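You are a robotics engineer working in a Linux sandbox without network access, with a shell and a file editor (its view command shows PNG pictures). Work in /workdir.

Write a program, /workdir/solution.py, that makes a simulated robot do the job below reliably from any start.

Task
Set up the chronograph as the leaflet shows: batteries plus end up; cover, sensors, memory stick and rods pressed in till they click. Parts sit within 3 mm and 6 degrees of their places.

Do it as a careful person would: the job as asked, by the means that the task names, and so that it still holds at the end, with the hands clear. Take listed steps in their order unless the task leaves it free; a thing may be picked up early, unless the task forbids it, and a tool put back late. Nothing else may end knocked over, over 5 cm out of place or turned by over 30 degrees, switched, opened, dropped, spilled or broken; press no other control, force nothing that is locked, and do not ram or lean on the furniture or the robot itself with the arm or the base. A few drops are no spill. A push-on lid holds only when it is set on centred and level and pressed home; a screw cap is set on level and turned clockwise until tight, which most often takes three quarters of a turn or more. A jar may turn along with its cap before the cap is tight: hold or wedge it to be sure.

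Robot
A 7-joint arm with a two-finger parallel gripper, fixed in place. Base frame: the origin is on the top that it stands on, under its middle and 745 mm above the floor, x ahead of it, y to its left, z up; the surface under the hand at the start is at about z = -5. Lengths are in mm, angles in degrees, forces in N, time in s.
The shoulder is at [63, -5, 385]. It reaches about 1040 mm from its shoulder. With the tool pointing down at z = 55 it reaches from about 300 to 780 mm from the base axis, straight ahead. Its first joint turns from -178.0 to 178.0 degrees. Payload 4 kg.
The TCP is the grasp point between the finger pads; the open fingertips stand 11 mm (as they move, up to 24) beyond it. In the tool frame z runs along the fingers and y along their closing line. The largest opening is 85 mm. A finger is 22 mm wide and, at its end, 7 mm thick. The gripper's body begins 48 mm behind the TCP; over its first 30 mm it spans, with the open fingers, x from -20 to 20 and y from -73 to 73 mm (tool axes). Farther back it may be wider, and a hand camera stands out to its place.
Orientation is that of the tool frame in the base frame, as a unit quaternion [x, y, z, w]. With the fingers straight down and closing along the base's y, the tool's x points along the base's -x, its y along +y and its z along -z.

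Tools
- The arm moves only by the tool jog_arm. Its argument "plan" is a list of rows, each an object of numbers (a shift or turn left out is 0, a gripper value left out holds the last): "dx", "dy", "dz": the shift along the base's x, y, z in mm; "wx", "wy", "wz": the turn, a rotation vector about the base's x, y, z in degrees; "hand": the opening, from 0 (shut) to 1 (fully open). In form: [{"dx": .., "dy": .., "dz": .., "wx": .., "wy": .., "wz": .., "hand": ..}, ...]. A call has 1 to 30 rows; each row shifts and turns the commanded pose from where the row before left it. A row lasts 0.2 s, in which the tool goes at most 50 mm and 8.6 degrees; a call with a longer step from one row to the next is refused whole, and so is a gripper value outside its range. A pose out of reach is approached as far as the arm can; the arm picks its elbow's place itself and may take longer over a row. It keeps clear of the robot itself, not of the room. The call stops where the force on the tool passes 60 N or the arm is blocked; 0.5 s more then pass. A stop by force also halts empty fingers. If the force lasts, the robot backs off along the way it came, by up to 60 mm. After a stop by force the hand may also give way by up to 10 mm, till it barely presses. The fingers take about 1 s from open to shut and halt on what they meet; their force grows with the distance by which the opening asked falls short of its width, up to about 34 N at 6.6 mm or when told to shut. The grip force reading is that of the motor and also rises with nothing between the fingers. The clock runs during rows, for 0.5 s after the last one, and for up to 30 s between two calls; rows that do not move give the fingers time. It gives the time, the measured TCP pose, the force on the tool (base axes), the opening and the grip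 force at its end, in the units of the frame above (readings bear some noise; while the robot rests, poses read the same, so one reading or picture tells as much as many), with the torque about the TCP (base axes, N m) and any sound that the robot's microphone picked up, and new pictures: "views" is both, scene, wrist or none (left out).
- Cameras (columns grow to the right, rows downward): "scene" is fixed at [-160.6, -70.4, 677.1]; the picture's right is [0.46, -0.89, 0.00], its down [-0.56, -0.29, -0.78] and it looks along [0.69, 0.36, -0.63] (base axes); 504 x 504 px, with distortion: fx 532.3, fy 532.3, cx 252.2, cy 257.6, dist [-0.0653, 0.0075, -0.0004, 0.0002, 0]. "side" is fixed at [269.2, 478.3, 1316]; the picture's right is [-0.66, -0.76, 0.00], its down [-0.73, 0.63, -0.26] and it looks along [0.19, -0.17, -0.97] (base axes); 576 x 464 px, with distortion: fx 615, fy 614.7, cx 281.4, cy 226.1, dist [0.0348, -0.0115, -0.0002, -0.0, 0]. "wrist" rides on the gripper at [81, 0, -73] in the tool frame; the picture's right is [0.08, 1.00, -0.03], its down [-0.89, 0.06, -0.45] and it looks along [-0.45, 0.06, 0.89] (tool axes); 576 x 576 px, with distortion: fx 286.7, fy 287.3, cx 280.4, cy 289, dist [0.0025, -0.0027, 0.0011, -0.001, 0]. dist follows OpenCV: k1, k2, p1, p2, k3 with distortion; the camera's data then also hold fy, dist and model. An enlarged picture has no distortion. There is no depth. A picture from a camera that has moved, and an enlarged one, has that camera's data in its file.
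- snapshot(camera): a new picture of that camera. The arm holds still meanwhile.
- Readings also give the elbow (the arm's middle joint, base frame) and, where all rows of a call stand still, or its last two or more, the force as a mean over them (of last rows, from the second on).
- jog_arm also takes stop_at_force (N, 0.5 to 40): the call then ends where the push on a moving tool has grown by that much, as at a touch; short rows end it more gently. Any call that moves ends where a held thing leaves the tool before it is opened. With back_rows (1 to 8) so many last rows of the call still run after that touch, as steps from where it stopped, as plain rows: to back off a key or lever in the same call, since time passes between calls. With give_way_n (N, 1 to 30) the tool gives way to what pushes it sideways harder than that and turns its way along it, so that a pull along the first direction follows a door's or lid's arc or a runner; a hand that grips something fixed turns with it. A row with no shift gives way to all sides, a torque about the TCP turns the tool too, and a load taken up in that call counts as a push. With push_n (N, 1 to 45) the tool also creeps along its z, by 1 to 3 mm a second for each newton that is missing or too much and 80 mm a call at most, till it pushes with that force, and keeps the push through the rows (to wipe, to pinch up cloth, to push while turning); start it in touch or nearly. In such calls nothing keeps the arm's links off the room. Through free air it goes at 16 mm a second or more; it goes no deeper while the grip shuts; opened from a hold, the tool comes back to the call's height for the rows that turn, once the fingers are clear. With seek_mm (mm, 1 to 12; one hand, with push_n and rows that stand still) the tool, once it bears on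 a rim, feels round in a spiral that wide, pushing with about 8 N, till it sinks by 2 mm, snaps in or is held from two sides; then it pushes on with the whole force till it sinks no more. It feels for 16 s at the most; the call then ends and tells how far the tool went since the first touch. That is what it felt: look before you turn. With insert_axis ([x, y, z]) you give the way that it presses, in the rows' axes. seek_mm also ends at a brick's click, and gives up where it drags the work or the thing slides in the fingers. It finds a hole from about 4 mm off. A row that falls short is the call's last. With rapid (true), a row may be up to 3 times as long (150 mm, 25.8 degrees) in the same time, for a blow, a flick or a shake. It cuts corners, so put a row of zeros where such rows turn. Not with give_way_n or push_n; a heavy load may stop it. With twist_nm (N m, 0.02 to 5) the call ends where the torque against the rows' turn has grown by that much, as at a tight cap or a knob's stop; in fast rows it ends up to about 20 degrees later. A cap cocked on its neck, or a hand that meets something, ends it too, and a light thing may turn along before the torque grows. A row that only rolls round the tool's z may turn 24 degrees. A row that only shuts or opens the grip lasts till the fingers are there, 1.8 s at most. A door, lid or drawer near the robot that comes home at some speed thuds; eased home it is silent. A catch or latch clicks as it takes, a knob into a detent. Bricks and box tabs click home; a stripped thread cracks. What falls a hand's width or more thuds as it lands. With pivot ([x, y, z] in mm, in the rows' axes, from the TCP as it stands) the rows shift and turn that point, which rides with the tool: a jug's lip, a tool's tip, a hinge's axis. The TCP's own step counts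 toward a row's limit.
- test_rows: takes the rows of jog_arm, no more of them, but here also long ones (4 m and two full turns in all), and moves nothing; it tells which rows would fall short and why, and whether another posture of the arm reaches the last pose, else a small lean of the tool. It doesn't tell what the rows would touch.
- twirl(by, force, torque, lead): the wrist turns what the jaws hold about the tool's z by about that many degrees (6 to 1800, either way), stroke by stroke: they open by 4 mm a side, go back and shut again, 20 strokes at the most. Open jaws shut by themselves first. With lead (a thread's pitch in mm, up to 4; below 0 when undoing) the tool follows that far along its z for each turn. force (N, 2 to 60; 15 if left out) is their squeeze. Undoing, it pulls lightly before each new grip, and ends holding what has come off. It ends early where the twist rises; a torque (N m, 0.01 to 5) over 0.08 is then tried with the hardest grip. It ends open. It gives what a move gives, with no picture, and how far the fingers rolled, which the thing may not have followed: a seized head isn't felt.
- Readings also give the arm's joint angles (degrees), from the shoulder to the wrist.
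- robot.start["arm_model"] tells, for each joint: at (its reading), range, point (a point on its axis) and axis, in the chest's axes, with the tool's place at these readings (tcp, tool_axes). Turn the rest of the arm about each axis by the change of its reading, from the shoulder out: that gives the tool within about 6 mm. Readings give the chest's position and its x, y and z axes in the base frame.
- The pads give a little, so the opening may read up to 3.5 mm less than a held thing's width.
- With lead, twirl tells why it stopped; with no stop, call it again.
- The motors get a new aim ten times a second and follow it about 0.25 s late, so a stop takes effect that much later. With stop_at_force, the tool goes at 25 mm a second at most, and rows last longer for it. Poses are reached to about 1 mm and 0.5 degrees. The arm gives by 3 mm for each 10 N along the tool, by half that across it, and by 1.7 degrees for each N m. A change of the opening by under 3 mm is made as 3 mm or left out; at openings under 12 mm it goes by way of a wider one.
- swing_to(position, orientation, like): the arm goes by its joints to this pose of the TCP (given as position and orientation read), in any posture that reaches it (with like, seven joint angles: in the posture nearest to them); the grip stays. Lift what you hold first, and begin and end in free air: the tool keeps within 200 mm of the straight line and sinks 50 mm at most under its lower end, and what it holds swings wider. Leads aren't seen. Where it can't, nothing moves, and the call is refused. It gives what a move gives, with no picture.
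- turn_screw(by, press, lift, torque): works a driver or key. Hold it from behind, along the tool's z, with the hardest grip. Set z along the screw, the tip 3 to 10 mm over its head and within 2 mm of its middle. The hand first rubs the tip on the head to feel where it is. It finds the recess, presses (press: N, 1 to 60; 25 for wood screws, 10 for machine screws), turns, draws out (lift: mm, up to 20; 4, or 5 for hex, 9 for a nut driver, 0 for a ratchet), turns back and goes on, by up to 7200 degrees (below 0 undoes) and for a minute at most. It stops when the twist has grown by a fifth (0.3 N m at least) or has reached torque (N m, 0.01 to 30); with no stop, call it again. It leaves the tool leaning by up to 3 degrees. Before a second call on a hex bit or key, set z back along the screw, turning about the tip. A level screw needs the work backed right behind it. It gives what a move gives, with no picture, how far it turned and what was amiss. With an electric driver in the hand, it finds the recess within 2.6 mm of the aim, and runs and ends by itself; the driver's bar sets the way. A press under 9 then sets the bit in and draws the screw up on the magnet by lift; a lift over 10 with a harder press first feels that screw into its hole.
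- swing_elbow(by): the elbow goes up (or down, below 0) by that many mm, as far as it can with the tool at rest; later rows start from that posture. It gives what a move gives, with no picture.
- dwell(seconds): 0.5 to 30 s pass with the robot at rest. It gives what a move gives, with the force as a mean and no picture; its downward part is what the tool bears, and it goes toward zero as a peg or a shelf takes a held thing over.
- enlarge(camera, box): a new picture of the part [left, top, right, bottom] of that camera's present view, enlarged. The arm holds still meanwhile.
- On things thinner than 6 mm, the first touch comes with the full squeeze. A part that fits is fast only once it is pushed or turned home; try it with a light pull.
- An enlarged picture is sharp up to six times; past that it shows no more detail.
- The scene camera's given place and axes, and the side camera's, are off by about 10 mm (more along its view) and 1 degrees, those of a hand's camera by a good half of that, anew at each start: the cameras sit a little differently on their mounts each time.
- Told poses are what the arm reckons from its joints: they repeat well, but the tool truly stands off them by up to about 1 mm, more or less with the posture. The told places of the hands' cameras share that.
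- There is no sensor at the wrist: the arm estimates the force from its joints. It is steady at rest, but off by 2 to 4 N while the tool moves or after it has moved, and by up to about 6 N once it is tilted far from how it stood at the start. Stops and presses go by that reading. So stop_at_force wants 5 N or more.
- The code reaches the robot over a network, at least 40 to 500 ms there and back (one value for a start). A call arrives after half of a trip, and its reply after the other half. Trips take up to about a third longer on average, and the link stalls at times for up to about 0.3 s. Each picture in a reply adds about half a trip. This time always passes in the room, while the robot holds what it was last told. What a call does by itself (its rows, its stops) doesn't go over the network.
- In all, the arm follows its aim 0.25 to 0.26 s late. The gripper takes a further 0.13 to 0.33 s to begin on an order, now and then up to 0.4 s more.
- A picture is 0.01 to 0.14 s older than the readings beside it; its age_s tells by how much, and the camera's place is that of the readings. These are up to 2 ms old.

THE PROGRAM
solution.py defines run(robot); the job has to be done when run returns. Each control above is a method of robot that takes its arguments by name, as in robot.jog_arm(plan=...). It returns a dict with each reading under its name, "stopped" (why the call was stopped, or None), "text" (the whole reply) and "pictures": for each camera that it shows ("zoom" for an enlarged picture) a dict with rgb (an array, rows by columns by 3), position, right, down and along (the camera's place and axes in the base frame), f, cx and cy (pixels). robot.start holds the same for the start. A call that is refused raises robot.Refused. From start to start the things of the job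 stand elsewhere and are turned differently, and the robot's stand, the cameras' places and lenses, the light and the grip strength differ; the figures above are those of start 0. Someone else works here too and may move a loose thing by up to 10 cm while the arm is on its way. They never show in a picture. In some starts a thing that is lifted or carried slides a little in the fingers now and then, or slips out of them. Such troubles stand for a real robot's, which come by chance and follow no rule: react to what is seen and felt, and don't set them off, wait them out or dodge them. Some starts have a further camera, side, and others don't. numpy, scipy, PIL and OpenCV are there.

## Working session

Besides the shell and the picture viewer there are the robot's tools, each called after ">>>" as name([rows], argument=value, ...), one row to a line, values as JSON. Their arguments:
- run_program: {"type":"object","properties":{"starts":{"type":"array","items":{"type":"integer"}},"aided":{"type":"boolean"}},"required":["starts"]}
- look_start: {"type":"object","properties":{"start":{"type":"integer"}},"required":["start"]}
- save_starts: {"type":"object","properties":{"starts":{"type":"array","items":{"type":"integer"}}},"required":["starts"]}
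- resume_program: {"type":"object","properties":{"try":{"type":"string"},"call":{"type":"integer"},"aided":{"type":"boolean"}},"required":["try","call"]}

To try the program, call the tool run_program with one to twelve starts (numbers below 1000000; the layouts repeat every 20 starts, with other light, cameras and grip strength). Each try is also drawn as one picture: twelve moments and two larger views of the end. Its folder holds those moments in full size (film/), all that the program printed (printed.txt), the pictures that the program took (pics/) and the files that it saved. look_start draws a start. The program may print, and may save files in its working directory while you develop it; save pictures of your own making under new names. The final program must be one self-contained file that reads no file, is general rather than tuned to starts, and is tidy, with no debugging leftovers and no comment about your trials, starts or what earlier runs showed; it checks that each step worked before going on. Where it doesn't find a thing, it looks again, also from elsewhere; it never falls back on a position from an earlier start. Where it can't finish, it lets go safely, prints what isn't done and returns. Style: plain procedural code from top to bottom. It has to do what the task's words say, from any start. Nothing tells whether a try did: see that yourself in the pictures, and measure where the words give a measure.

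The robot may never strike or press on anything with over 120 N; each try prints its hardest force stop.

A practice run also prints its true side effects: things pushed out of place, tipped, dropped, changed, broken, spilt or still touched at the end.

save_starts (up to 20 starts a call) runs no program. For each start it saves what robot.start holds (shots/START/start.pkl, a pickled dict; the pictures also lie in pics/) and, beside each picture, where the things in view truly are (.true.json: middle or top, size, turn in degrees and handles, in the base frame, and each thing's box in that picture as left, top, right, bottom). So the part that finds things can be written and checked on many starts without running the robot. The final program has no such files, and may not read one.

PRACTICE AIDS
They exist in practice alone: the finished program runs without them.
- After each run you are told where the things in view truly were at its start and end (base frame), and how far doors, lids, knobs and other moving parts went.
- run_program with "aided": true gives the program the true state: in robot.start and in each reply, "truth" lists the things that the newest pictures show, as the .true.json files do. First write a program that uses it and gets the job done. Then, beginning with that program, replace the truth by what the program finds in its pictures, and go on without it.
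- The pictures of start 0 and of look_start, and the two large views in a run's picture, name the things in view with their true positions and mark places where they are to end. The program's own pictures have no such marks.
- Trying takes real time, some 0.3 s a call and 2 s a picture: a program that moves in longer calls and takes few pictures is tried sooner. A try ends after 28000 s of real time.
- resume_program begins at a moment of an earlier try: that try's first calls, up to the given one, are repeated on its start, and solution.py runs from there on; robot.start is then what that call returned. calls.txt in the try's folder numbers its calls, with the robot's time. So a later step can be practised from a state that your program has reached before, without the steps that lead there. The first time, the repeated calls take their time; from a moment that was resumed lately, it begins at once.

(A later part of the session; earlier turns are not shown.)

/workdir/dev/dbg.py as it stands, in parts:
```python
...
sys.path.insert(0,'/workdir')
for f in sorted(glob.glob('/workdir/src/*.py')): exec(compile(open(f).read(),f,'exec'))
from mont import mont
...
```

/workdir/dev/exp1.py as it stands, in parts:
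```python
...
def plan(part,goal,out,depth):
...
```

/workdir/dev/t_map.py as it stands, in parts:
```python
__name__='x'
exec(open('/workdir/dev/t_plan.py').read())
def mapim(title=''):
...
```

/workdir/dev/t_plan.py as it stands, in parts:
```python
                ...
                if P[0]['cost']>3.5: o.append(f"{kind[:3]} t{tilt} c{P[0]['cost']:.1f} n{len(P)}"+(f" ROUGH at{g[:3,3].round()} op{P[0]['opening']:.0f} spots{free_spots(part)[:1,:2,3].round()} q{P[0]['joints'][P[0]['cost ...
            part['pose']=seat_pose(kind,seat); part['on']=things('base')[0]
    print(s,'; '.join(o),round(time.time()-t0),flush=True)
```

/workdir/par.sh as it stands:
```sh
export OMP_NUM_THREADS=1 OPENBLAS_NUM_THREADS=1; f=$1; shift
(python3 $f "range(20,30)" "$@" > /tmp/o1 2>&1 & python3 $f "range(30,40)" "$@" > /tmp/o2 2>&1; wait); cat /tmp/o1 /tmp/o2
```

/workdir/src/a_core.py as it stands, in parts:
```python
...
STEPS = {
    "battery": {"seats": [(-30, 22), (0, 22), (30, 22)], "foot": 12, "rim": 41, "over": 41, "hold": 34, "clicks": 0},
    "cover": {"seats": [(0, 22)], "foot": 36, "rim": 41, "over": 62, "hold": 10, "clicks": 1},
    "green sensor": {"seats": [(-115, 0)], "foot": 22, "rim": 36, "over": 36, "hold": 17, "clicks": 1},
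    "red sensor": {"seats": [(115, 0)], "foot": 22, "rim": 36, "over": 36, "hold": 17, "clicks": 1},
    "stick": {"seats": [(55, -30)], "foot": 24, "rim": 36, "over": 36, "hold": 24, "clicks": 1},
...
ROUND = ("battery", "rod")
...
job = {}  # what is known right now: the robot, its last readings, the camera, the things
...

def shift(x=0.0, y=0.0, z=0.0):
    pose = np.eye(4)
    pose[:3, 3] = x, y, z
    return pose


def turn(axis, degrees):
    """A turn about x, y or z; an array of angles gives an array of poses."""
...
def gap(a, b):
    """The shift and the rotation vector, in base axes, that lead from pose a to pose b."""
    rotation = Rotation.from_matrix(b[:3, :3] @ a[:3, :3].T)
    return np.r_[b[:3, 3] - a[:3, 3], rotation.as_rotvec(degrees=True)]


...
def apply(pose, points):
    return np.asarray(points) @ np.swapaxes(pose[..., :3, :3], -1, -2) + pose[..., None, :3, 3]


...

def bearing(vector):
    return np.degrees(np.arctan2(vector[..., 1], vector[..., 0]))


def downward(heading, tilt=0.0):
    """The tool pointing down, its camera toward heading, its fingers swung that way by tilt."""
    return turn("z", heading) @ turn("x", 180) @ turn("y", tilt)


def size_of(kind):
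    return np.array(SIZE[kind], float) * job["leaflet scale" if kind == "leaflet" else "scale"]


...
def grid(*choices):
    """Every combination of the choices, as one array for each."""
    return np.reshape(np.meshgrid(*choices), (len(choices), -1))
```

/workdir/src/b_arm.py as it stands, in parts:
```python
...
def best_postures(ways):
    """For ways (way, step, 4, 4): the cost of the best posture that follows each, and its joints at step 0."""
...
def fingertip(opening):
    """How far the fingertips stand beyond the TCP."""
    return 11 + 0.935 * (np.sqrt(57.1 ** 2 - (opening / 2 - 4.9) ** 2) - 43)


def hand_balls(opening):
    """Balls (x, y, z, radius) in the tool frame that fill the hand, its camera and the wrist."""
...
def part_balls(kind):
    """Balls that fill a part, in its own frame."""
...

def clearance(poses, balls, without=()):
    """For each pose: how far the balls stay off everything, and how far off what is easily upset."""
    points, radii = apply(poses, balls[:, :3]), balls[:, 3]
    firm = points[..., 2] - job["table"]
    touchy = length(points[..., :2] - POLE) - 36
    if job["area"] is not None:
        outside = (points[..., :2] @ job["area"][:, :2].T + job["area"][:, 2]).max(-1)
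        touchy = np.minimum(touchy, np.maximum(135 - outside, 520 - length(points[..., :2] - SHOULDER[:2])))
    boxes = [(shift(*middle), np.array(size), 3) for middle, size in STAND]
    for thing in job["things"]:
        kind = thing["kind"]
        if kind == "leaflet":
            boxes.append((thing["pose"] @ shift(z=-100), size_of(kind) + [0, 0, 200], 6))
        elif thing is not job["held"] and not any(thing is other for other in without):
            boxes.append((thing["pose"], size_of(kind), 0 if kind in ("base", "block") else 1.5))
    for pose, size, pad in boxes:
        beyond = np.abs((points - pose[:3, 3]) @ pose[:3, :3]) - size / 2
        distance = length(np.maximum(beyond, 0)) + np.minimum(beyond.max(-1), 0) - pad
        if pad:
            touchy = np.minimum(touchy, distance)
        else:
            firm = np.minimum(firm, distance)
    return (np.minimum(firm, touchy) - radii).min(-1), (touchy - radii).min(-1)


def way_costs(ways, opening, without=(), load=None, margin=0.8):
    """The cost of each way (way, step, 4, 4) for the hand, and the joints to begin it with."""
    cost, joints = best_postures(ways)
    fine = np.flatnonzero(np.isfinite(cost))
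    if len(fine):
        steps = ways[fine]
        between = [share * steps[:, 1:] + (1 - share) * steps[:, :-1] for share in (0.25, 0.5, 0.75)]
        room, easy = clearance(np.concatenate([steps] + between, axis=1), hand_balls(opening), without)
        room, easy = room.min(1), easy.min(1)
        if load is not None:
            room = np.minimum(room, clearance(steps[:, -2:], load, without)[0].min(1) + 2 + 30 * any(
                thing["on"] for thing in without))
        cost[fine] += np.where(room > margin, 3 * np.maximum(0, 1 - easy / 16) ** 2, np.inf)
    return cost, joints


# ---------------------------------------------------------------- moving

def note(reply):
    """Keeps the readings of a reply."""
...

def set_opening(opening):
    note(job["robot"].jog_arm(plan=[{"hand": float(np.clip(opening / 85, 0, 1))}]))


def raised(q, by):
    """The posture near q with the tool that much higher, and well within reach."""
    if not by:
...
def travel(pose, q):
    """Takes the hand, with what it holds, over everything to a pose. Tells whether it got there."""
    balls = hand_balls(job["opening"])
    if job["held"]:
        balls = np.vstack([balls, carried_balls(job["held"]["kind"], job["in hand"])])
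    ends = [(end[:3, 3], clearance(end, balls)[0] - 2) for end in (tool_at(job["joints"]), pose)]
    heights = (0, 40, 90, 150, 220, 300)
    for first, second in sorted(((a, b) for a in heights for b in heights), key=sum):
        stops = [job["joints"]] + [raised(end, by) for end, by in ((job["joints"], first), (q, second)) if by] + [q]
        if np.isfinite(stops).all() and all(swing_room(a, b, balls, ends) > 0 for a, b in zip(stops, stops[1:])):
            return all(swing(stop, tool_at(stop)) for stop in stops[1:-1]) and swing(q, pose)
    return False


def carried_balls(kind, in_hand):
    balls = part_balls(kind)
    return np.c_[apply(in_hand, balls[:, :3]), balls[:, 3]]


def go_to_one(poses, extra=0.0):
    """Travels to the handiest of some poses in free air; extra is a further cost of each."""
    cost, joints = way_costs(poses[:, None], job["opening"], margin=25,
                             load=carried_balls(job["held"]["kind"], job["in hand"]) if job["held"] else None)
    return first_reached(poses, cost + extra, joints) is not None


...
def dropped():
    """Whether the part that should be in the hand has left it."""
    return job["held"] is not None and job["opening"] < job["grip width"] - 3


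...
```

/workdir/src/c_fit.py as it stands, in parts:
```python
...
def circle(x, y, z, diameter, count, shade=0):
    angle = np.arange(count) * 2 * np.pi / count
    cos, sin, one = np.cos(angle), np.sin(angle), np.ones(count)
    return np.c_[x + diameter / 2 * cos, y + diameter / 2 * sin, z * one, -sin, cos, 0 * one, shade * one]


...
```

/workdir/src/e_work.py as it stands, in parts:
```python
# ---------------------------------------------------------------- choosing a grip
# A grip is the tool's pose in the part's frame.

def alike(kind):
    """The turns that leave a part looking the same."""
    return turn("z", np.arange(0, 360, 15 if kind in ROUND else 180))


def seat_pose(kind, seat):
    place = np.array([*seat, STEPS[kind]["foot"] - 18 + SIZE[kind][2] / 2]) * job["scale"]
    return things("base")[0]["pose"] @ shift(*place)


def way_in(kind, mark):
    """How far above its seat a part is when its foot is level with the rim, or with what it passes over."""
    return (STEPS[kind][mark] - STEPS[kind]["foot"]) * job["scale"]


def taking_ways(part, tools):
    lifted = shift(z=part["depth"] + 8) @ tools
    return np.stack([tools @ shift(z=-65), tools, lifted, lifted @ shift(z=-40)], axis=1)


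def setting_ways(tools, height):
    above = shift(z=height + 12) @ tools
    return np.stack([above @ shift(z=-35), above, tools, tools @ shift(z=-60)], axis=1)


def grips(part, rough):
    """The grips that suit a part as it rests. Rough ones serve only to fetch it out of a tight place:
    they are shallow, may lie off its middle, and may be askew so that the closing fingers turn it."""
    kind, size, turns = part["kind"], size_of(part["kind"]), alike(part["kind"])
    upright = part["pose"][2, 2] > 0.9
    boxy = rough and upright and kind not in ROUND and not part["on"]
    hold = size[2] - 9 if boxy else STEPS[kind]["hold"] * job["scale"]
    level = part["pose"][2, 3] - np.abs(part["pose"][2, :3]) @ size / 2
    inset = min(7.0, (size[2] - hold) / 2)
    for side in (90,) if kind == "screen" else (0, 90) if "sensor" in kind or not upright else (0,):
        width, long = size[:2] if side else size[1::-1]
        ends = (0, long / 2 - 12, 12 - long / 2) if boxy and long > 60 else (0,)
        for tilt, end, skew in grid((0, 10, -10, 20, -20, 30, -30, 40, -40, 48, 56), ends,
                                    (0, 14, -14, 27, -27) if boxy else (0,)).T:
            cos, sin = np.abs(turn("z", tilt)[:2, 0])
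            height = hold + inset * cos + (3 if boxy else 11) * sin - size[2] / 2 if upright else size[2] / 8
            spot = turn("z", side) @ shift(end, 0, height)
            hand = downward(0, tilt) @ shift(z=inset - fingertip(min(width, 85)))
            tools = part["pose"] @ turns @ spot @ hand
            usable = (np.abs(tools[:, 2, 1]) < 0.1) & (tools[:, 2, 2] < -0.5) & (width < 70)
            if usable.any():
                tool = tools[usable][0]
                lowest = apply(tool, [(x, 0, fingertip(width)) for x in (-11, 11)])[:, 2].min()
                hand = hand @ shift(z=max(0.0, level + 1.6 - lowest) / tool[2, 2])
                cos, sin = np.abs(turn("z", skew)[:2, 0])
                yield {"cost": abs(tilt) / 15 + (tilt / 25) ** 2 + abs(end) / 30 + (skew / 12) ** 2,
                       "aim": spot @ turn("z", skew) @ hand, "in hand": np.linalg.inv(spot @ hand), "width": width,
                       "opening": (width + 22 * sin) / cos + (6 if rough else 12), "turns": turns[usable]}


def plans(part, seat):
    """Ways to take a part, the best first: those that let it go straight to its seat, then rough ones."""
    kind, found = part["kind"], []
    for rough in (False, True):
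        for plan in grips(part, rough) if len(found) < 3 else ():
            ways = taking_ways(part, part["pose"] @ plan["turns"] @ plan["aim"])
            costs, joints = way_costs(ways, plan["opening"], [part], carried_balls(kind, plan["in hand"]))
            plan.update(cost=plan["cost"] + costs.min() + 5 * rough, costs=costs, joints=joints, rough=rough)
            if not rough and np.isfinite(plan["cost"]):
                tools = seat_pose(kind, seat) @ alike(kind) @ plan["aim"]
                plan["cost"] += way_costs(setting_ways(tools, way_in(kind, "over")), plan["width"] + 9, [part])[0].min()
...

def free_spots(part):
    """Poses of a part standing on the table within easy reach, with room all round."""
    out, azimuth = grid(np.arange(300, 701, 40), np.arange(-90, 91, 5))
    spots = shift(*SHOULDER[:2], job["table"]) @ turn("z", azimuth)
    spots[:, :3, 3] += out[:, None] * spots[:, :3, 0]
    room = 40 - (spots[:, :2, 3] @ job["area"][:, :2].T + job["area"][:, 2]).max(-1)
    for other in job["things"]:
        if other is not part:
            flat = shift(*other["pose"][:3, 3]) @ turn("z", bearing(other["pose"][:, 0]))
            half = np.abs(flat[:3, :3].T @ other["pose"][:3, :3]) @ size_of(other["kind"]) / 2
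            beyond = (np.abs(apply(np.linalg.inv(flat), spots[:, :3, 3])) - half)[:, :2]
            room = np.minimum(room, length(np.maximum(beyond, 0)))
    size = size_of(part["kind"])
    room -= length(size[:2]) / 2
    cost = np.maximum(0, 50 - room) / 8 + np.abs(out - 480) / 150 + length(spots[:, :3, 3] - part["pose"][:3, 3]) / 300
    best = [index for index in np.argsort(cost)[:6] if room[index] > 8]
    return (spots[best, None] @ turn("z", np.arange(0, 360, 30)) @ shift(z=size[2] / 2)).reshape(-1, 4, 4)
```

View /tmp/m.png

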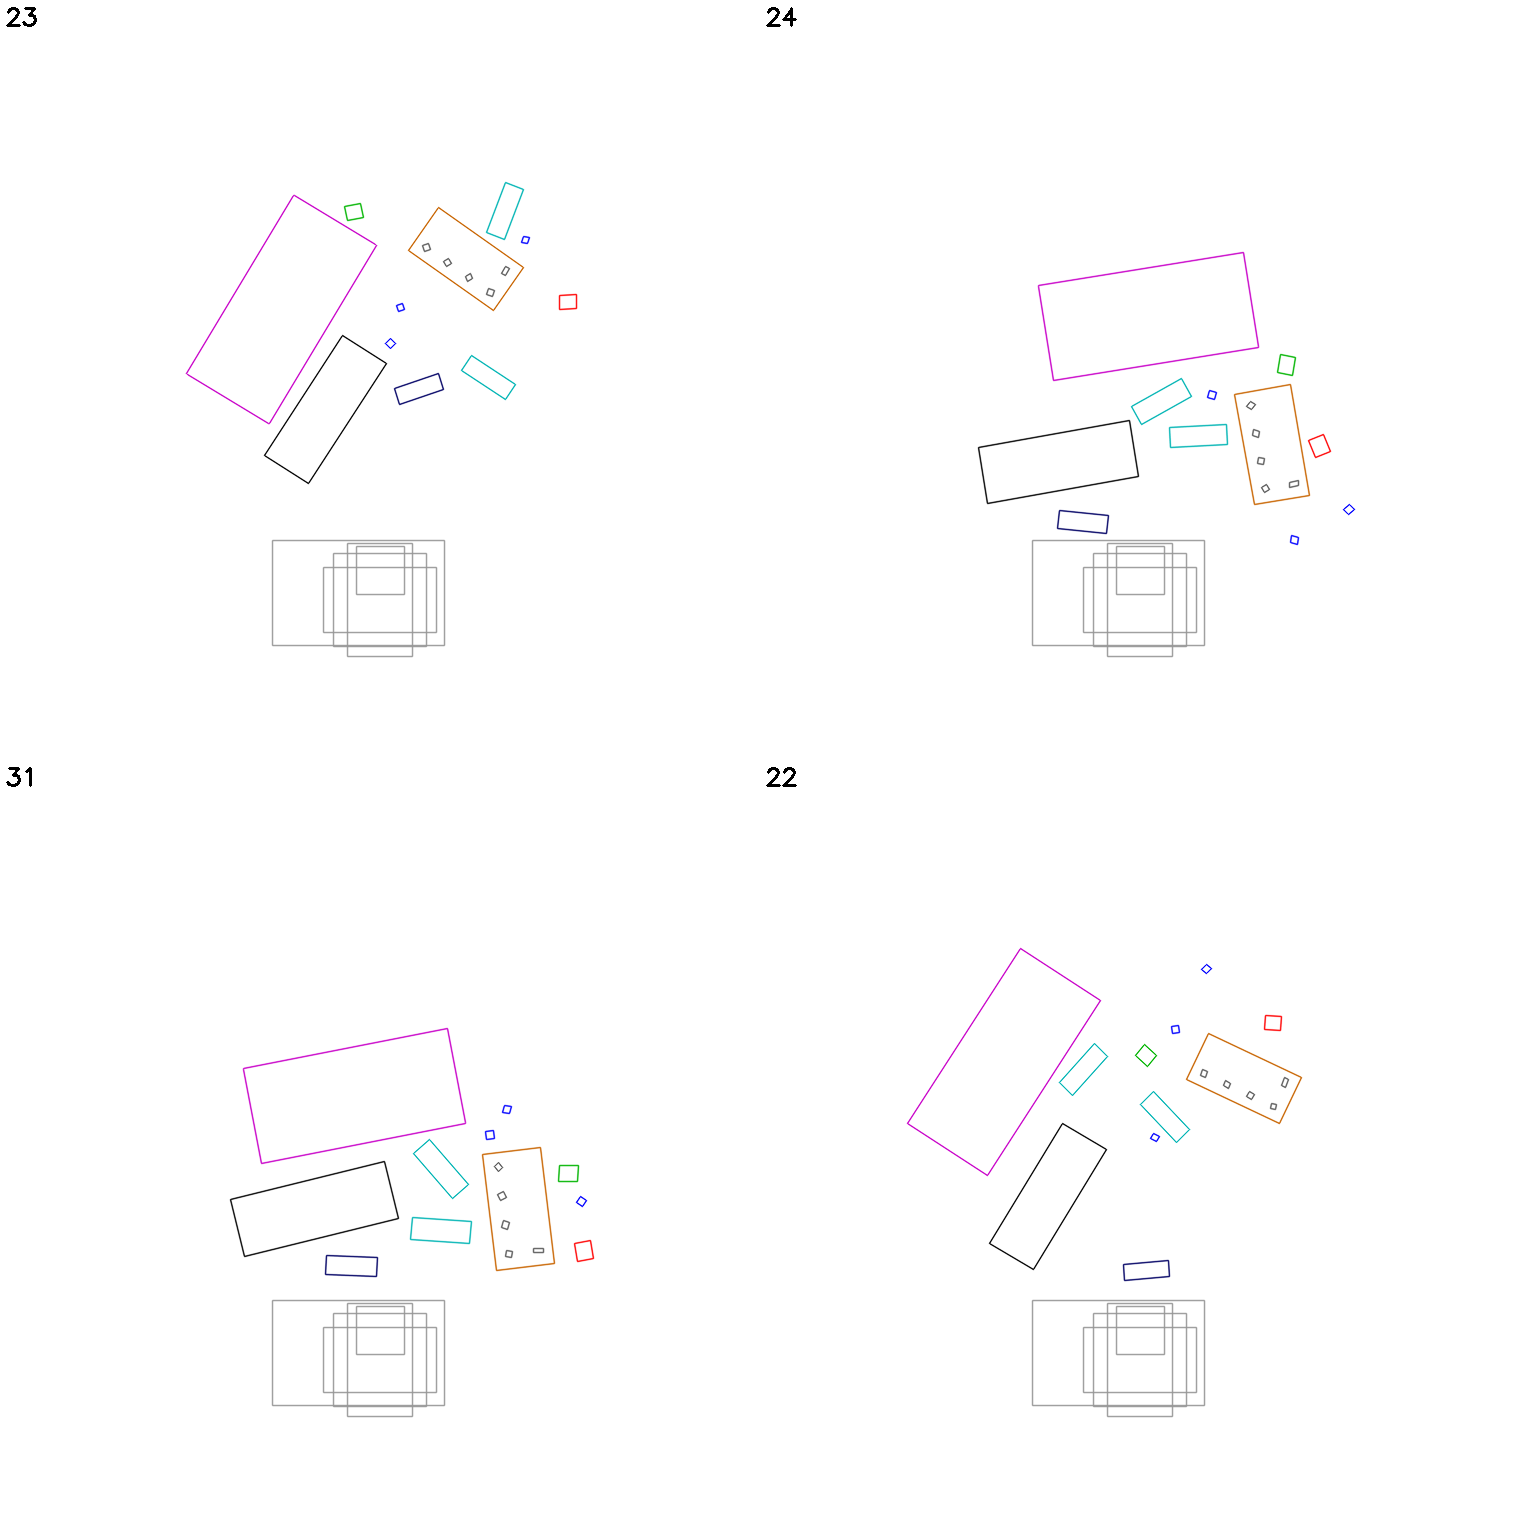

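```bash
cd /workdir && grep -v "^  #" runs/007_start0/log.txt | cut -c1-110 | sed -n 8,200p | grep -v "^bottom"; grep -m3 "seek_mm" runs/007_start0/log.txt; grep -m3 "stop_at" runs/007_start0/log.txt
```

```text
table -4.6056821811555295 scale 0.9705032243496994
== battery 0.16 0 [14.24 65.27  0.   49.91  0.   64.83 -0.24] [ 48.76  32.74   0.   123.07   0.    24.18   7.4
seen 0.57 0.93 [ 0.16  0.36 -0.    0.    0.    0.  ]
creep err [-0.36  0.94 -0.45 -0.33 -0.16  0.01]
inhand [-0.74 -0.02  0.01 -0.03  0.92  0.  ] 0.83 44
inhand [-0.67  0.07 -0.12 -0.05  0.54  0.  ] 0.91 48
inhand [-0.97 -0.05  0.18 -0.04  0.78  0.  ] 0.92 49
base 0.95 [-0.01  0.39  0.    0.    0.   -0.02]
base 0.98 [ 0.02 -0.15  0.    0.    0.    0.01]
creep err [ 0.68 -0.07 -0.1  -0.06 -0.03 -0.19]
touch [ 0.78  0.43 -0.06 -0.06 -0.03 -0.19] depth 28.1
truth [([295.0, 269.0, 31.0], 0, [6.0, 55.0])]
== battery 0.29 0 [53.34 45.34  0.   98.37  0.   36.29  2.66] [ 52.68  31.65   0.   126.13   0.    22.22 -56.4
seen 0.72 0.92 [-0.47  0.31 -0.    0.    0.    0.  ]
creep err [ 0.17  0.49 -0.55  0.26  0.01 -0.05]
inhand [-0.63  0.01  0.33 -0.01  0.94 -0.  ] 0.92 47
inhand [-0.39  0.18 -0.   -0.03  0.91  0.  ] 0.96 49
inhand [-0.07  0.12 -0.22 -0.02  0.39 -0.  ] 0.94 48
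base 0.96 [0.26 0.04 0.   0.   0.   0.03]
base 0.92 [-0.24 -0.07  0.    0.    0.    0.  ]
creep err [-0.16  0.45  0.4   0.22  0.44  0.23]
touch [-0.06  0.45 -0.15 -0.04 -0.24  0.34] depth 28.1
truth [([295.0, 269.0, 31.0], 0, [6.0, 55.0]), ([266.0, 271.0, 31.0], 0, [6.0, 55.0])]
== battery 0.52 0 [40.06 76.37  0.   24.04  0.   79.59 17.94] [ 56.96  30.71   0.   128.87   0.    20.42 -60.6
seen 0.68 0.95 [-0.65 -0.5   0.    0.    0.   -0.  ]
creep err [-0.15  0.2   0.35 -0.4  -0.22  0.41]
inhand [-0.85 -0.12  0.1   0.    1.17  0.  ] 0.92 49
inhand [-0.67 -0.06 -0.22 -0.02  0.92  0.  ] 0.98 52
inhand [-0.35 -0.03 -0.46  0.01  0.22  0.  ] 0.92 49
base 0.94 [ 0.35 -0.13  0.    0.    0.   -0.01]
base 0.88 [-0.13 -0.04  0.    0.    0.   -0.  ]
creep err [ 0.41  0.28 -0.4  -0.06  0.11 -0.11]
touch [ 0.51  0.38 -0.36 -0.06  0.11 -0.11] depth 28.1
truth [([266.0, 271.0, 31.0], 0, [6.0, 55.0]), ([237.0, 273.0, 31.0], 0, [6.0, 55.0])]
== cover 0.47 0 [ 24.51  38.16   0.   136.46   0.     5.39 -55.51] [ 52.63  32.29   0.   126.27   0.    21.44 
seen 0.82 0.99 [ 0.05 -0.07 -0.    0.    0.   -0.22]
creep err [-0.25 -0.53 -0.27 -0.06 -0.22  0.01]
inhand [ 0.08 -0.08 -0.48  0.    0.16  0.17] 0.97 36
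inhand [ 0.08 -0.08 -0.51  0.01  0.25  0.16] 0.97 36
inhand [-0.01 -0.07 -0.25  0.01  0.36  0.23] 0.89 34
base 0.94 [ 0.24  0.41  0.    0.    0.   -0.06]
base 0.82 [-0.43  0.01  0.    0.    0.    0.  ]
creep err [-0.3  -0.2   0.02 -0.28  0.12  0.  ]
touch [-0.1   0.4   4.75  0.17 -0.01  0.01] depth 25.2
push [-0.2   0.4   4.65  0.17 -0.13  0.01]
push [-0.2   0.4   4.55  0.17 -0.13  0.01]
push [ 0.3   0.3  -8.45  0.16 -0.36  0.01]
truth [([266.0, 270.0, 46.0], 0, [31.0, 61.0])]
== green sensor 0.29 0 [41.71 65.21  0.   53.17  0.   61.62 83.29] [ 41.73  40.33   0.   110.21   0.    29.45 
seen 0.7 0.9 [ 0.14  0.21 -0.    0.    0.    0.46]
creep err [ 0.16  0.09 -0.05 -0.15 -0.05 -0.07]
inhand [-0.22 -0.04 -0.53  0.   -0.5  -0.16] 0.85 55
inhand [-0.18 -0.01 -0.55  0.   -0.42 -0.14] 0.86 56
inhand [-0.22 -0.25 -0.48  0.02 -0.37 -0.02] 0.75 49
base 0.94 [-0.15 -0.    0.    0.    0.   -0.02]
base 0.94 [ 0.06 -0.09  0.    0.    0.    0.01]
creep err [ 0.19 -0.18  0.75  0.46  0.13 -0.04]
touch [ 0.29  0.32  1.84 -0.12 -0.1  -0.12] depth 13.6
push [ 0.29  0.22  0.64 -0.03 -0.02 -0.12]
push [ 0.29  0.22  0.64 -0.03 -0.02 -0.12]
push [ 0.59  1.12 -5.26  0.05 -0.1   0.04]
truth [([378.0, 285.0, 31.0], 0, [17.0, 46.0])]
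== red sensor 1.33 10 [ 41.09  74.72   0.    31.64   4.15  64.43 -23.58] [ 50.51  36.64 -15.   127.24  -0.83  
seen 0.75 0.9 [-1.13  0.06  0.    0.    0.   -0.01]
creep err [ 0.11 -0.27  0.03 -0.13 -0.26  0.18]
inhand [ 0.37 -0.1  -0.31  0.01 -0.07 -0.02] 0.97 63
inhand [ 0.18 -0.1  -0.16  0.   -0.21 -0.02] 0.83 54
inhand [ 0.52 -0.09  1.57 -0.01 -0.54  0.11] 0.98 62
base 0.96 [ 0.85 -0.77  0.    0.    0.    0.09]
base 0.95 [0.06 0.04 0.   0.   0.   0.  ]
creep err [-0.07  0.14 -0.35  0.36  0.13 -0.43]
touch [ 0.33  0.34  5.24 -0.09 -0.1  -0.27] depth 13.6
push [ 0.63  0.34  3.74 -0.08  0.02 -0.15]
push [ 0.63  0.34  3.64 -0.08  0.02 -0.15]
push [ 0.63  0.24 -5.46 -0.07 -0.1  -0.04]
truth [([156.0, 298.0, 31.0], 0, [17.0, 46.0])]
== stick 1.1 0 [ 21.78  70.98   0.    36.19   0.    72.83 -11.78] [ 64.13  35.12   0.   122.92   0.    21.96 -
seen 0.79 0.98 [-0.02  0.65  0.    0.    0.   -0.54]
creep err [ 0.32  0.05  1.99  0.08  0.47 -0.06]
inhand [ 0.34 -0.03 -0.4   0.    0.38  0.  ] 0.92 12
inhand [ 0.27  0.07 -0.42 -0.    0.38  0.01] 0.92 12
inhand [ 0.36  0.03 -0.4   0.    0.4  -0.  ] 0.92 12
base 0.99 [-0.69  0.32  0.    0.    0.    0.11]
base 0.98 [-0.1  -0.11  0.    0.    0.    0.  ]
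creep err [ 0.5  -0.1  -0.6   0.03 -0.11 -0.01]
touch [-0.1  -0.1   4.04 -0.19  0.24 -0.  ] depth 11.6
push [-0.3  -0.   -0.26 -0.19  0.13 -0.12]
push [-0.3  -0.   -0.26 -0.19  0.13 -0.12]
push [ 0.4  -0.3  -8.76 -0.08  0.12 -0.12]
truth [([216.0, 324.0, 40.0], 0, [18.0, 62.0])]
== rod 0.19 0 [22.42 56.94  0.   54.58  0.   68.48 41.58] [ 44.98  33.27   0.   101.55   0.    45.19  -3.59]
seen 0.65 0.75 [-1.24 -0.65  0.    0.    0.   -0.  ]
creep err [-0.36  0.15  0.61  0.    0.   -0.09]
inhand [ 0.47  0.07 -0.51 -0.25 -0.24 -0.  ] 0.59 49
inhand [-0.14  0.04  0.37 -0.2   0.98  0.01] 0.77 64
inhand [ 0.95  0.05 -0.36 -0.19  0.34  0.  ] 0.77 64
base 0.92 [-0.3   0.89  0.    0.    0.   -0.1 ]
base 0.92 [ 0.07 -0.09  0.    0.    0.    0.01]
creep err [ 0.37  0.91 -0.27  0.12 -0.32 -0.1 ]
touch [ 0.27  1.11 22.62  0.08 -0.21 -0.1 ] depth 23.3
seek [-0.33  2.81 -0.58 -0.42 -0.52  0.51]
push [ 1.17  3.61 -0.58 -0.08 -0.76 -0.25]
push [  2.47   4.11 -10.28   0.11  -0.94  -0.1 ]
push [  3.17   3.71 -33.38  -0.01  -0.62  -0.25]
truth []
== rod 0.2 0 [27.06 58.55  0.   51.03  0.   70.42 48.94] [ 38.09  28.23   0.   111.67   0.    40.1    3.21]
seen 0.66 0.84 [-0.66 -1.18  0.    0.    0.   -0.  ]
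creep err [-0.54 -0.22  0.41 -0.05  0.25 -0.22]
inhand [ 0.2   0.09 -0.85 -0.27 -0.96 -0.01] 0.62 50
inhand [ 1.02  0.1  -0.38 -0.24  0.33  0.01] 0.75 61
inhand [ 1.39  0.05  0.06 -0.12  0.32  0.  ] 0.8 66
base 0.83 [0.42 0.27 0.   0.   0.   0.09]
base 0.86 [ 0.08 -0.16  0.    0.    0.    0.  ]
creep err [ 0.22  0.15 -0.07 -0.1  -0.15  0.41]
touch [ 0.22  0.35  1.72 -0.14 -0.05 -0.06] depth 23.3
push [ 2.32  1.75  1.52 -0.18  0.06 -0.06]
push [ 0.72  0.65 -5.78 -0.18  0.06 -0.06]
push [  2.62   2.05 -33.28  -0.18   0.06  -0.06]
truth []
== rod 0.22 0 [31.54 61.01  0.   45.57  0.   73.41 39.46] [ 73.62  23.46   0.   120.98   0.    35.56  -2.23]
seen 0.68 0.78 [-0.71 -1.56  0.    0.    0.   -0.  ]
creep err [-0.49  0.26  0.51  0.51  0.08  0.13]
inhand [-0.29  0.21 -0.67  0.   -0.93  0.  ] 0.68 54
inhand [ 0.24  0.09  0.12  0.16  0.88 -0.01] 0.75 60
inhand [-0.39  0.02  0.59  0.23  1.34 -0.01] 0.8 64
base 0.84 [-0.04 -0.74 -0.    0.    0.    0.11]
base 0.93 [ 0.1  -0.17 -0.    0.    0.   -0.01]
creep err [-0.45 -0.22 -0.16 -0.25 -0.04 -0.08]
touch [-0.05  0.18  0.93 -0.34 -0.11 -0.08] depth 23.3
push [ 0.45  1.58  0.63 -0.18 -0.13 -0.08]
push [ 0.75  2.28 -5.37  0.2  -0.28 -0.08]
push [  0.65   2.08 -33.07   0.14  -0.19  -0.08]
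truth []
== rod 0.4 0 [35.74 64.48  0.   37.84  0.   77.68  5.26] [ 70.17  16.76   0.   133.39   0.    29.86   1.32]
seen 0.7 0.83 [-1.1  -0.29  0.    0.    0.   -0.  ]
creep err [-0.1   0.59 -0.79  0.    0.   -0.03]
inhand [ 0.42 -0.01 -0.62 -0.18 -0.41 -0.  ] 0.61 50
inhand [ 0.99  0.01 -0.43 -0.18  0.35  0.  ] 0.74 61
inhand [ 0.99 -0.05 -0.35 -0.08  0.41  0.  ] 0.62 51
base 0.78 [ 0.29  0.84 -0.    0.    0.   -0.17]
base 0.87 [ 0.05 -0.12  0.    0.    0.   -0.  ]
creep err [-0.35 -0.07 -0.67 -0.23  0.12 -0.41]
touch [ 0.15  0.43  0.92 -0.25 -0.04  0.16] depth 23.3
push [ 0.65  1.53  0.32  0.07 -0.09  0.16]
push [ 0.05  0.03 -6.88  0.    0.    0.16]
push [  0.55   1.23 -31.88   0.07  -0.09   0.16]
truth []
== screen 0.2 0 [ 28.49  47.47   0.   103.3    0.    29.22  46.51] [ 41.7   28.87   0.   105.56   0.    45.57 
seen 0.84 0.97 [-0.59  0.29  0.    0.    0.   -0.61]
creep err [-0.01 -0.59 -0.05 -0.05  0.25 -0.33]
inhand [ 0.12 -0.02 -0.57 -0.    0.15  0.39] 0.96 75
inhand [-0.05  0.03 -0.3  -0.02 -0.08  0.45] 0.96 75
inhand [ 0.31 -0.02  2.5  -0.   -0.01  0.43] 0.93 79
base 0.82 [-0.54  0.92  0.    0.    0.   -0.19]
base 0.96 [ 0.02 -0.03  0.    0.    0.   -0.  ]
creep err [ 0.53  0.27  0.25 -0.06 -0.07  0.22]
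touch [ 0.33  0.67  5.12  0.02 -0.15 -0.26] depth 17.5
truth [([379.0, 286.0, 139.0], 0, [132.0, 146.0])]
== screen 0.27 0 [31.21 55.39  0.   81.34  0.   43.27 76.79] [ 72.22  17.73   0.   125.67   0.    36.6   13.91
seen 0.85 0.99 [-0.4   0.44 -0.    0.    0.   -0.02]
creep err [-0.3  -0.34 -0.55  0.09 -0.07 -0.32]
inhand [-0.03 -0.09 -0.59  0.    0.09  0.4 ] 0.99 77
inhand [ 0.14 -0.07 -0.72  0.    0.25  0.38] 0.91 71
inhand [ 0.12 -0.05 -0.64  0.    0.06  0.28] 0.97 76
base 0.81 [-0.03 -0.57 -0.    0.    0.    0.01]
base 0.68 [ 0.03 -0.06  0.    0.    0.    0.  ]
creep err [-0.49  0.07 -0.05  0.02  0.01 -0.03]
touch [ 0.11  0.37  1.52  0.02  0.01 -0.03] depth 17.5
truth [([156.0, 300.0, 139.0], 0, [132.0, 146.0])]
real 498 cpu 7
  #242 408s jog_a push_n=12 seek_mm=3 d=[0.0, 0.0, 0.0] -> [379.9, 325.0, 132.3] F [-1.6, -3.1, 10.5] w 11.2 the tool went since the first touch: [-1.2, 1.5, -1.2]
  #61 92s jog_a stop_at_force=7 d=[-0.7, 0.1, -38.0] -> [294.8, 269.4, 63.7] F [0.0, 0.6, 0.4] w 13.6 stopped in row 23: touch
  #83 125s jog_a stop_at_force=7 d=[0.2, -0.5, -38.5] -> [265.7, 271.1, 63.5] F [-1.6, 1.1, 1.9] w 13.6 stopped in row 22: touch
  #107 166s jog_a stop_at_force=7 d=[-0.4, -0.3, -37.7] -> [236.9, 273.1, 63.1] F [-2.5, -1.1, 0.4] w 13.6 stopped in row 24: touch
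```

```bash
cd /workdir && cat > build.py <<'E'
import sys,glob,re
src=''.join(open(f).read() for f in sorted(glob.glob('src/*.py')))
src=re.sub(r'(?m)^(\s*)#D ',r'\1',src) if sys.argv[1:] else re.sub(r'(?m)^ *#D .*\n','',src)
open('solution.py','w').write((src+''.join(open(f'dev/{a}.py').read() for a in sys.argv[1:])).rstrip()+'\n')
compile(open('solution.py').read(),'solution.py','exec')
E
python3 - <<'E'
import re
s=open('src/a_core.py').read()
s=s.replace('''def shift(x=0.0, y=0.0, z=0.0):
    pose = np.eye(4)
    pose[:3, 3] = x, y, z
    return pose
''','''def shift(x=0.0, y=0.0, z=0.0):
    """A shift; arrays of lengths give an array of poses."""
    pose = np.tile(np.eye(4), np.shape(x + y + z) + (1, 1))
    pose[..., 0, 3], pose[..., 1, 3], pose[..., 2, 3] = x, y, z
    return pose
''')
open('src/a_core.py','w').write(s)
s=open('src/b_arm.py').read()
a=s.index('def way_costs'); b=s.index('# ---------------------------------------------------------------- moving')
s=s[:a]+'''def way_costs(ways, balls, without=(), margin=0.8):
    """The cost of each way (way, step, 4, 4) for the hand, and the joints to begin it with."""
    cost, joints = best_postures(ways)
    fine = np.flatnonzero(np.isfinite(cost))
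    if len(fine):
        steps = ways[fine]
        between = [share * steps[:, 1:] + (1 - share) * steps[:, :-1] for share in (0.25, 0.5, 0.75)]
        room, easy = clearance(np.concatenate([steps] + between, axis=1), balls, without)
        cost[fine] += np.where(room.min(1) > margin, 3 * np.maximum(0, 1 - easy.min(1) / 16) ** 2, np.inf)
    return cost, joints


'''+s[b:]
s=s.replace('''    balls = hand_balls(job["opening"])
    if job["held"]:
        balls = np.vstack([balls, carried_balls(job["held"]["kind"], job["in hand"])])
    ends =''','''    balls = moving_balls()
    ends =''')
a=s.index('def carried_balls'); b=s.index('def go_to_one')
s=s[:a]+s[b:]
s=s.replace('''    cost, joints = way_costs(poses[:, None], job["opening"], margin=25,
                             load=carried_balls(job["held"]["kind"], job["in hand"]) if job["held"] else None)
''','''    cost, joints = way_costs(poses[:, None], moving_balls(), margin=25)
''')
s=s.replace('''def clearance(poses''','''def moving_balls():
    """The balls of the hand as it is, and of what it holds."""
    balls = [hand_balls(job["opening"])]
    if job["held"]:
        load = part_balls(job["held"]["kind"])
        balls.append(np.c_[apply(job["in hand"], load[:, :3]), load[:, 3]])
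    return np.vstack(balls)


def clearance(poses''')
s=s.replace('''def set_opening(opening):
    note(job["robot"].jog_arm(plan=[{"hand": float(np.clip(opening / 85, 0, 1))}]))
''','''def set_opening(opening):
    """Sets the fingers. A change too small for the gripper is made by way of a wider opening."""
    detour = [opening + 8] if opening > 0 and 0.8 < abs(opening - job["opening"]) < 3.5 else []
    for width in detour + [opening]:
        note(job["robot"].jog_arm(plan=[{"hand": float(np.clip(width / 85, 0, 1))}]))
''')
s=s.replace('''job["opening"] < job["grip width"] - 3''','''job["opening"] < size_of(job["held"]["kind"]).min() - 3''')
open('src/b_arm.py','w').write(s)

s=open('src/e_work.py').read()
a=s.index('def grips'); b=s.index('def free_spots')
s=s[:a]+'''def grips(part, rough):
    """The grips that suit a part as it rests, as arrays: cost, the tool's pose, the part's pose in the hand
    once it is held, its width and the opening to come with. Rough grips are for tight places: they are
    shallow, may lie off the middle, and may be askew so that the closing fingers turn the part."""
    kind, size, upright = part["kind"], size_of(part["kind"]), part["pose"][2, 2] > 0.9
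    sides = np.arange(0, 360, 15 if kind in ROUND else 90)
    tilts = (0, 10, -10, 20, -20, 30, -30, 40, -40, 48, 56)
    if rough:
        side, tilt, end, skew, lean, play = grid(sides, tilts, (-1, 0, 1), (-40, -27, -14, 0, 14, 27, 40),
                                                 (-24, -12, 0, 12, 24), (6,))
    else:
        side, tilt, end, skew, lean, play = grid(sides, tilts, (0,), (0,), (0,), (12, 6))
    width, long = np.where(side % 180 == 90, size[:2, None], size[1::-1, None])
    end = end * np.maximum(long / 2 - 18, 0)
    hold = size[2] - 10 if rough else STEPS[kind]["hold"] * job["scale"]
    inset = min(7.0, (size[2] - hold) / 2)
    height = hold + inset * cos(tilt) + (3 if rough else 11) * abs(sin(tilt)) - size[2] / 2
    spot = turn("z", side) @ shift(end, 0, height if upright else size[2] / 8)
    askew = turn("z", skew) @ turn("x", lean)
    hand = downward(0, tilt) @ shift(z=inset - fingertip(np.minimum(width, 85)))
    tools = part["pose"] @ spot @ askew @ hand
    opening = (width + 22 * abs(sin(skew))) / cos(skew) + 20 * abs(sin(lean)) + play
    lowest = ((part["pose"] @ spot)[:, 2, 3] + inset * tools[:, 2, 2] - 11 * abs(tools[:, 2, 0])
              - (opening / 2 + 7) * abs(tools[:, 2, 1]))
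    level = part["pose"][2, 3] - np.abs(part["pose"][2, :3]) @ size / 2
    hand = hand @ shift(z=np.maximum(0, level + 1.6 - lowest) / np.minimum(tools[:, 2, 2], -0.5))
    cost = abs(tilt) / 15 + (tilt / 25) ** 2 + abs(end) / 20 + (skew / 16) ** 2 + (lean / 10) ** 2 + 18 / play + 3 * rough
    usable = (abs((part["pose"] @ spot)[:, 2, 1]) < 0.14) & (tools[:, 2, 2] < -0.5) & (opening < 85)
    return [values[usable] for values in (cost, part["pose"] @ spot @ askew @ hand, np.linalg.inv(spot @ hand), width,
                                          np.ceil(opening))]


def plans(part, seat):
    """Ways to take a part, the best first. Those that don't let it go straight to its seat count as dear."""
    kind, found = part["kind"], []
    may_be_rough = part["pose"][2, 2] > 0.9 and kind not in ROUND and not part["on"]
    for rough in (False, True)[:1 + may_be_rough]:
        costs, tools, in_hand, widths, openings = grips(part, rough)
        joints = np.zeros((len(costs), 7))
        for opening in np.unique(openings):
            these = openings == opening
            cost, joints[these] = way_costs(taking_ways(part, tools[these]), hand_balls(opening), [part])
            costs[these] += cost
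        setting = {}
        for i in np.argsort(costs):
            if not costs[i] < min([plan["cost"] for plan in found] + [np.inf]) + 1.5:
                break
            grip = np.linalg.inv(in_hand[i])
            key = tuple(np.round(grip[2] if kind in ROUND else grip.ravel(), 2))
            if key not in setting:
                ways = setting_ways(seat_pose(kind, seat) @ alike(kind) @ grip, way_in(kind, "over"))
                setting[key] = way_costs(ways, hand_balls(widths[i] + 9), [part])[0].min()
            found.append({"cost": costs[i] + min(setting[key], 15), "tool": tools[i], "joints": joints[i],
                          "in hand": in_hand[i], "width": widths[i], "opening": openings[i], "rough": rough})
        if any(plan["cost"] < 9 for plan in found):
            break
    return sorted(found, key=lambda plan: plan["cost"])


'''+s[b:]
s=s.replace("# A grip is the tool's pose in the part's frame.\n","")
open('src/e_work.py','w').write(s)
s=open('src/a_core.py').read()
s=s.replace('''def bearing(''','''def sin(degrees):
    return np.sin(np.radians(degrees))


def cos(degrees):
    return np.cos(np.radians(degrees))


def bearing(''')
open('src/a_core.py','w').write(s)
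s=open('src/c_fit.py').read()
s=s.replace('''    angle = np.arange(count) * 2 * np.pi / count
    cos, sin, one = np.cos(angle), np.sin(angle), np.ones(count)
    return np.c_[x + diameter / 2 * cos, y + diameter / 2 * sin, z * one, -sin, cos, 0 * one, shade * one]''','''    angle = np.arange(count) * 360 / count
    c, s, one = cos(angle), sin(angle), np.ones(count)
    return np.c_[x + diameter / 2 * c, y + diameter / 2 * s, z * one, -s, c, 0 * one, shade * one]''')
open('src/c_fit.py','w').write(s)
s=open('dev/t_plan.py').read()
a=s.index("                g=P[0]"); b=s.index("            part['pose']=seat")
s=s[:a]+'''                p=P[0]; g=np.linalg.inv(p['in hand']); tilt=round(np.degrees(np.arcsin(g[2,0])))
                if p['cost']>5: o.append(f"{kind[:3]} t{tilt} c{p['cost']:.1f} n{len(P)} pl{p['opening']-p['width']:.0f}"+(f" ROUGH at{g[:3,3].round()} turn{gap(part['pose'],p['tool']@p['in hand'])[3:].round()} spots{free_spots(part)[:1,:2,3].round()} q{p['joints'].round()}" if p['rough'] else ''))
'''+s[b:]
open('dev/t_plan.py','w').write(s)
E
time bash par.sh dev/t_plan.py
```

```text
20  2
21 gre t30 c6.4 n2 pl13 2
22 cov t-30 c12.5 n26 pl17 ROUGH at[ 9.  0. 26.] turn[-3. 12. 14.] spots[[ 342. -103.]] q[-46.  49. -15. 133.   4.  30. -45.] 3
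23 gre t-20 c12.5 n9 pl17 ROUGH at[ 0. -6. 27.] turn[  4. -11.  14.] spots[[558. -44.]] q[ -8.  79.   0.  27. -24.  78. -47.] 4
24 cov t0 c16.9 n3 pl14 ROUGH at[-32.   0.  29.] turn[ 3. 24.  0.] spots[[ 138. -290.]] q[ 15.  44. -15. 136.  -8.  21.  64.] 4
25  3
26 cov t-30 c6.4 n9 pl13 3
27  3
28  3
29 bat t-30 c5.5 n15 pl13; red t-40 c7.4 n4 pl12; scr t-10 c5.0 n20 pl13 2
30 bat t40 c7.4 n10 pl13 2
31 cov t-30 c11.3 n17 pl13 ROUGH at[-9. -0. 28.] turn[ -0.  -0. -14.] spots[] q[ 64.  47.  15. 134.   1.  29.  22.]; sti t-20 c5.2 n6 pl12 4
32 scr t-10 c6.4 n4 pl7 3
33  3
34 scr t0 c5.9 n4 pl7 2
35 bat t-30 c5.6 n14 pl12; red t-30 c5.7 n5 pl13 3
36 red t40 c7.6 n2 pl13 2
37  3
38 cov t-30 c5.5 n7 pl13; scr t-20 c5.5 n5 pl13 3
39 scr t-20 c5.1 n6 pl13 2
real	0m29.140s
user	0m54.070s
sys	0m1.182s
```

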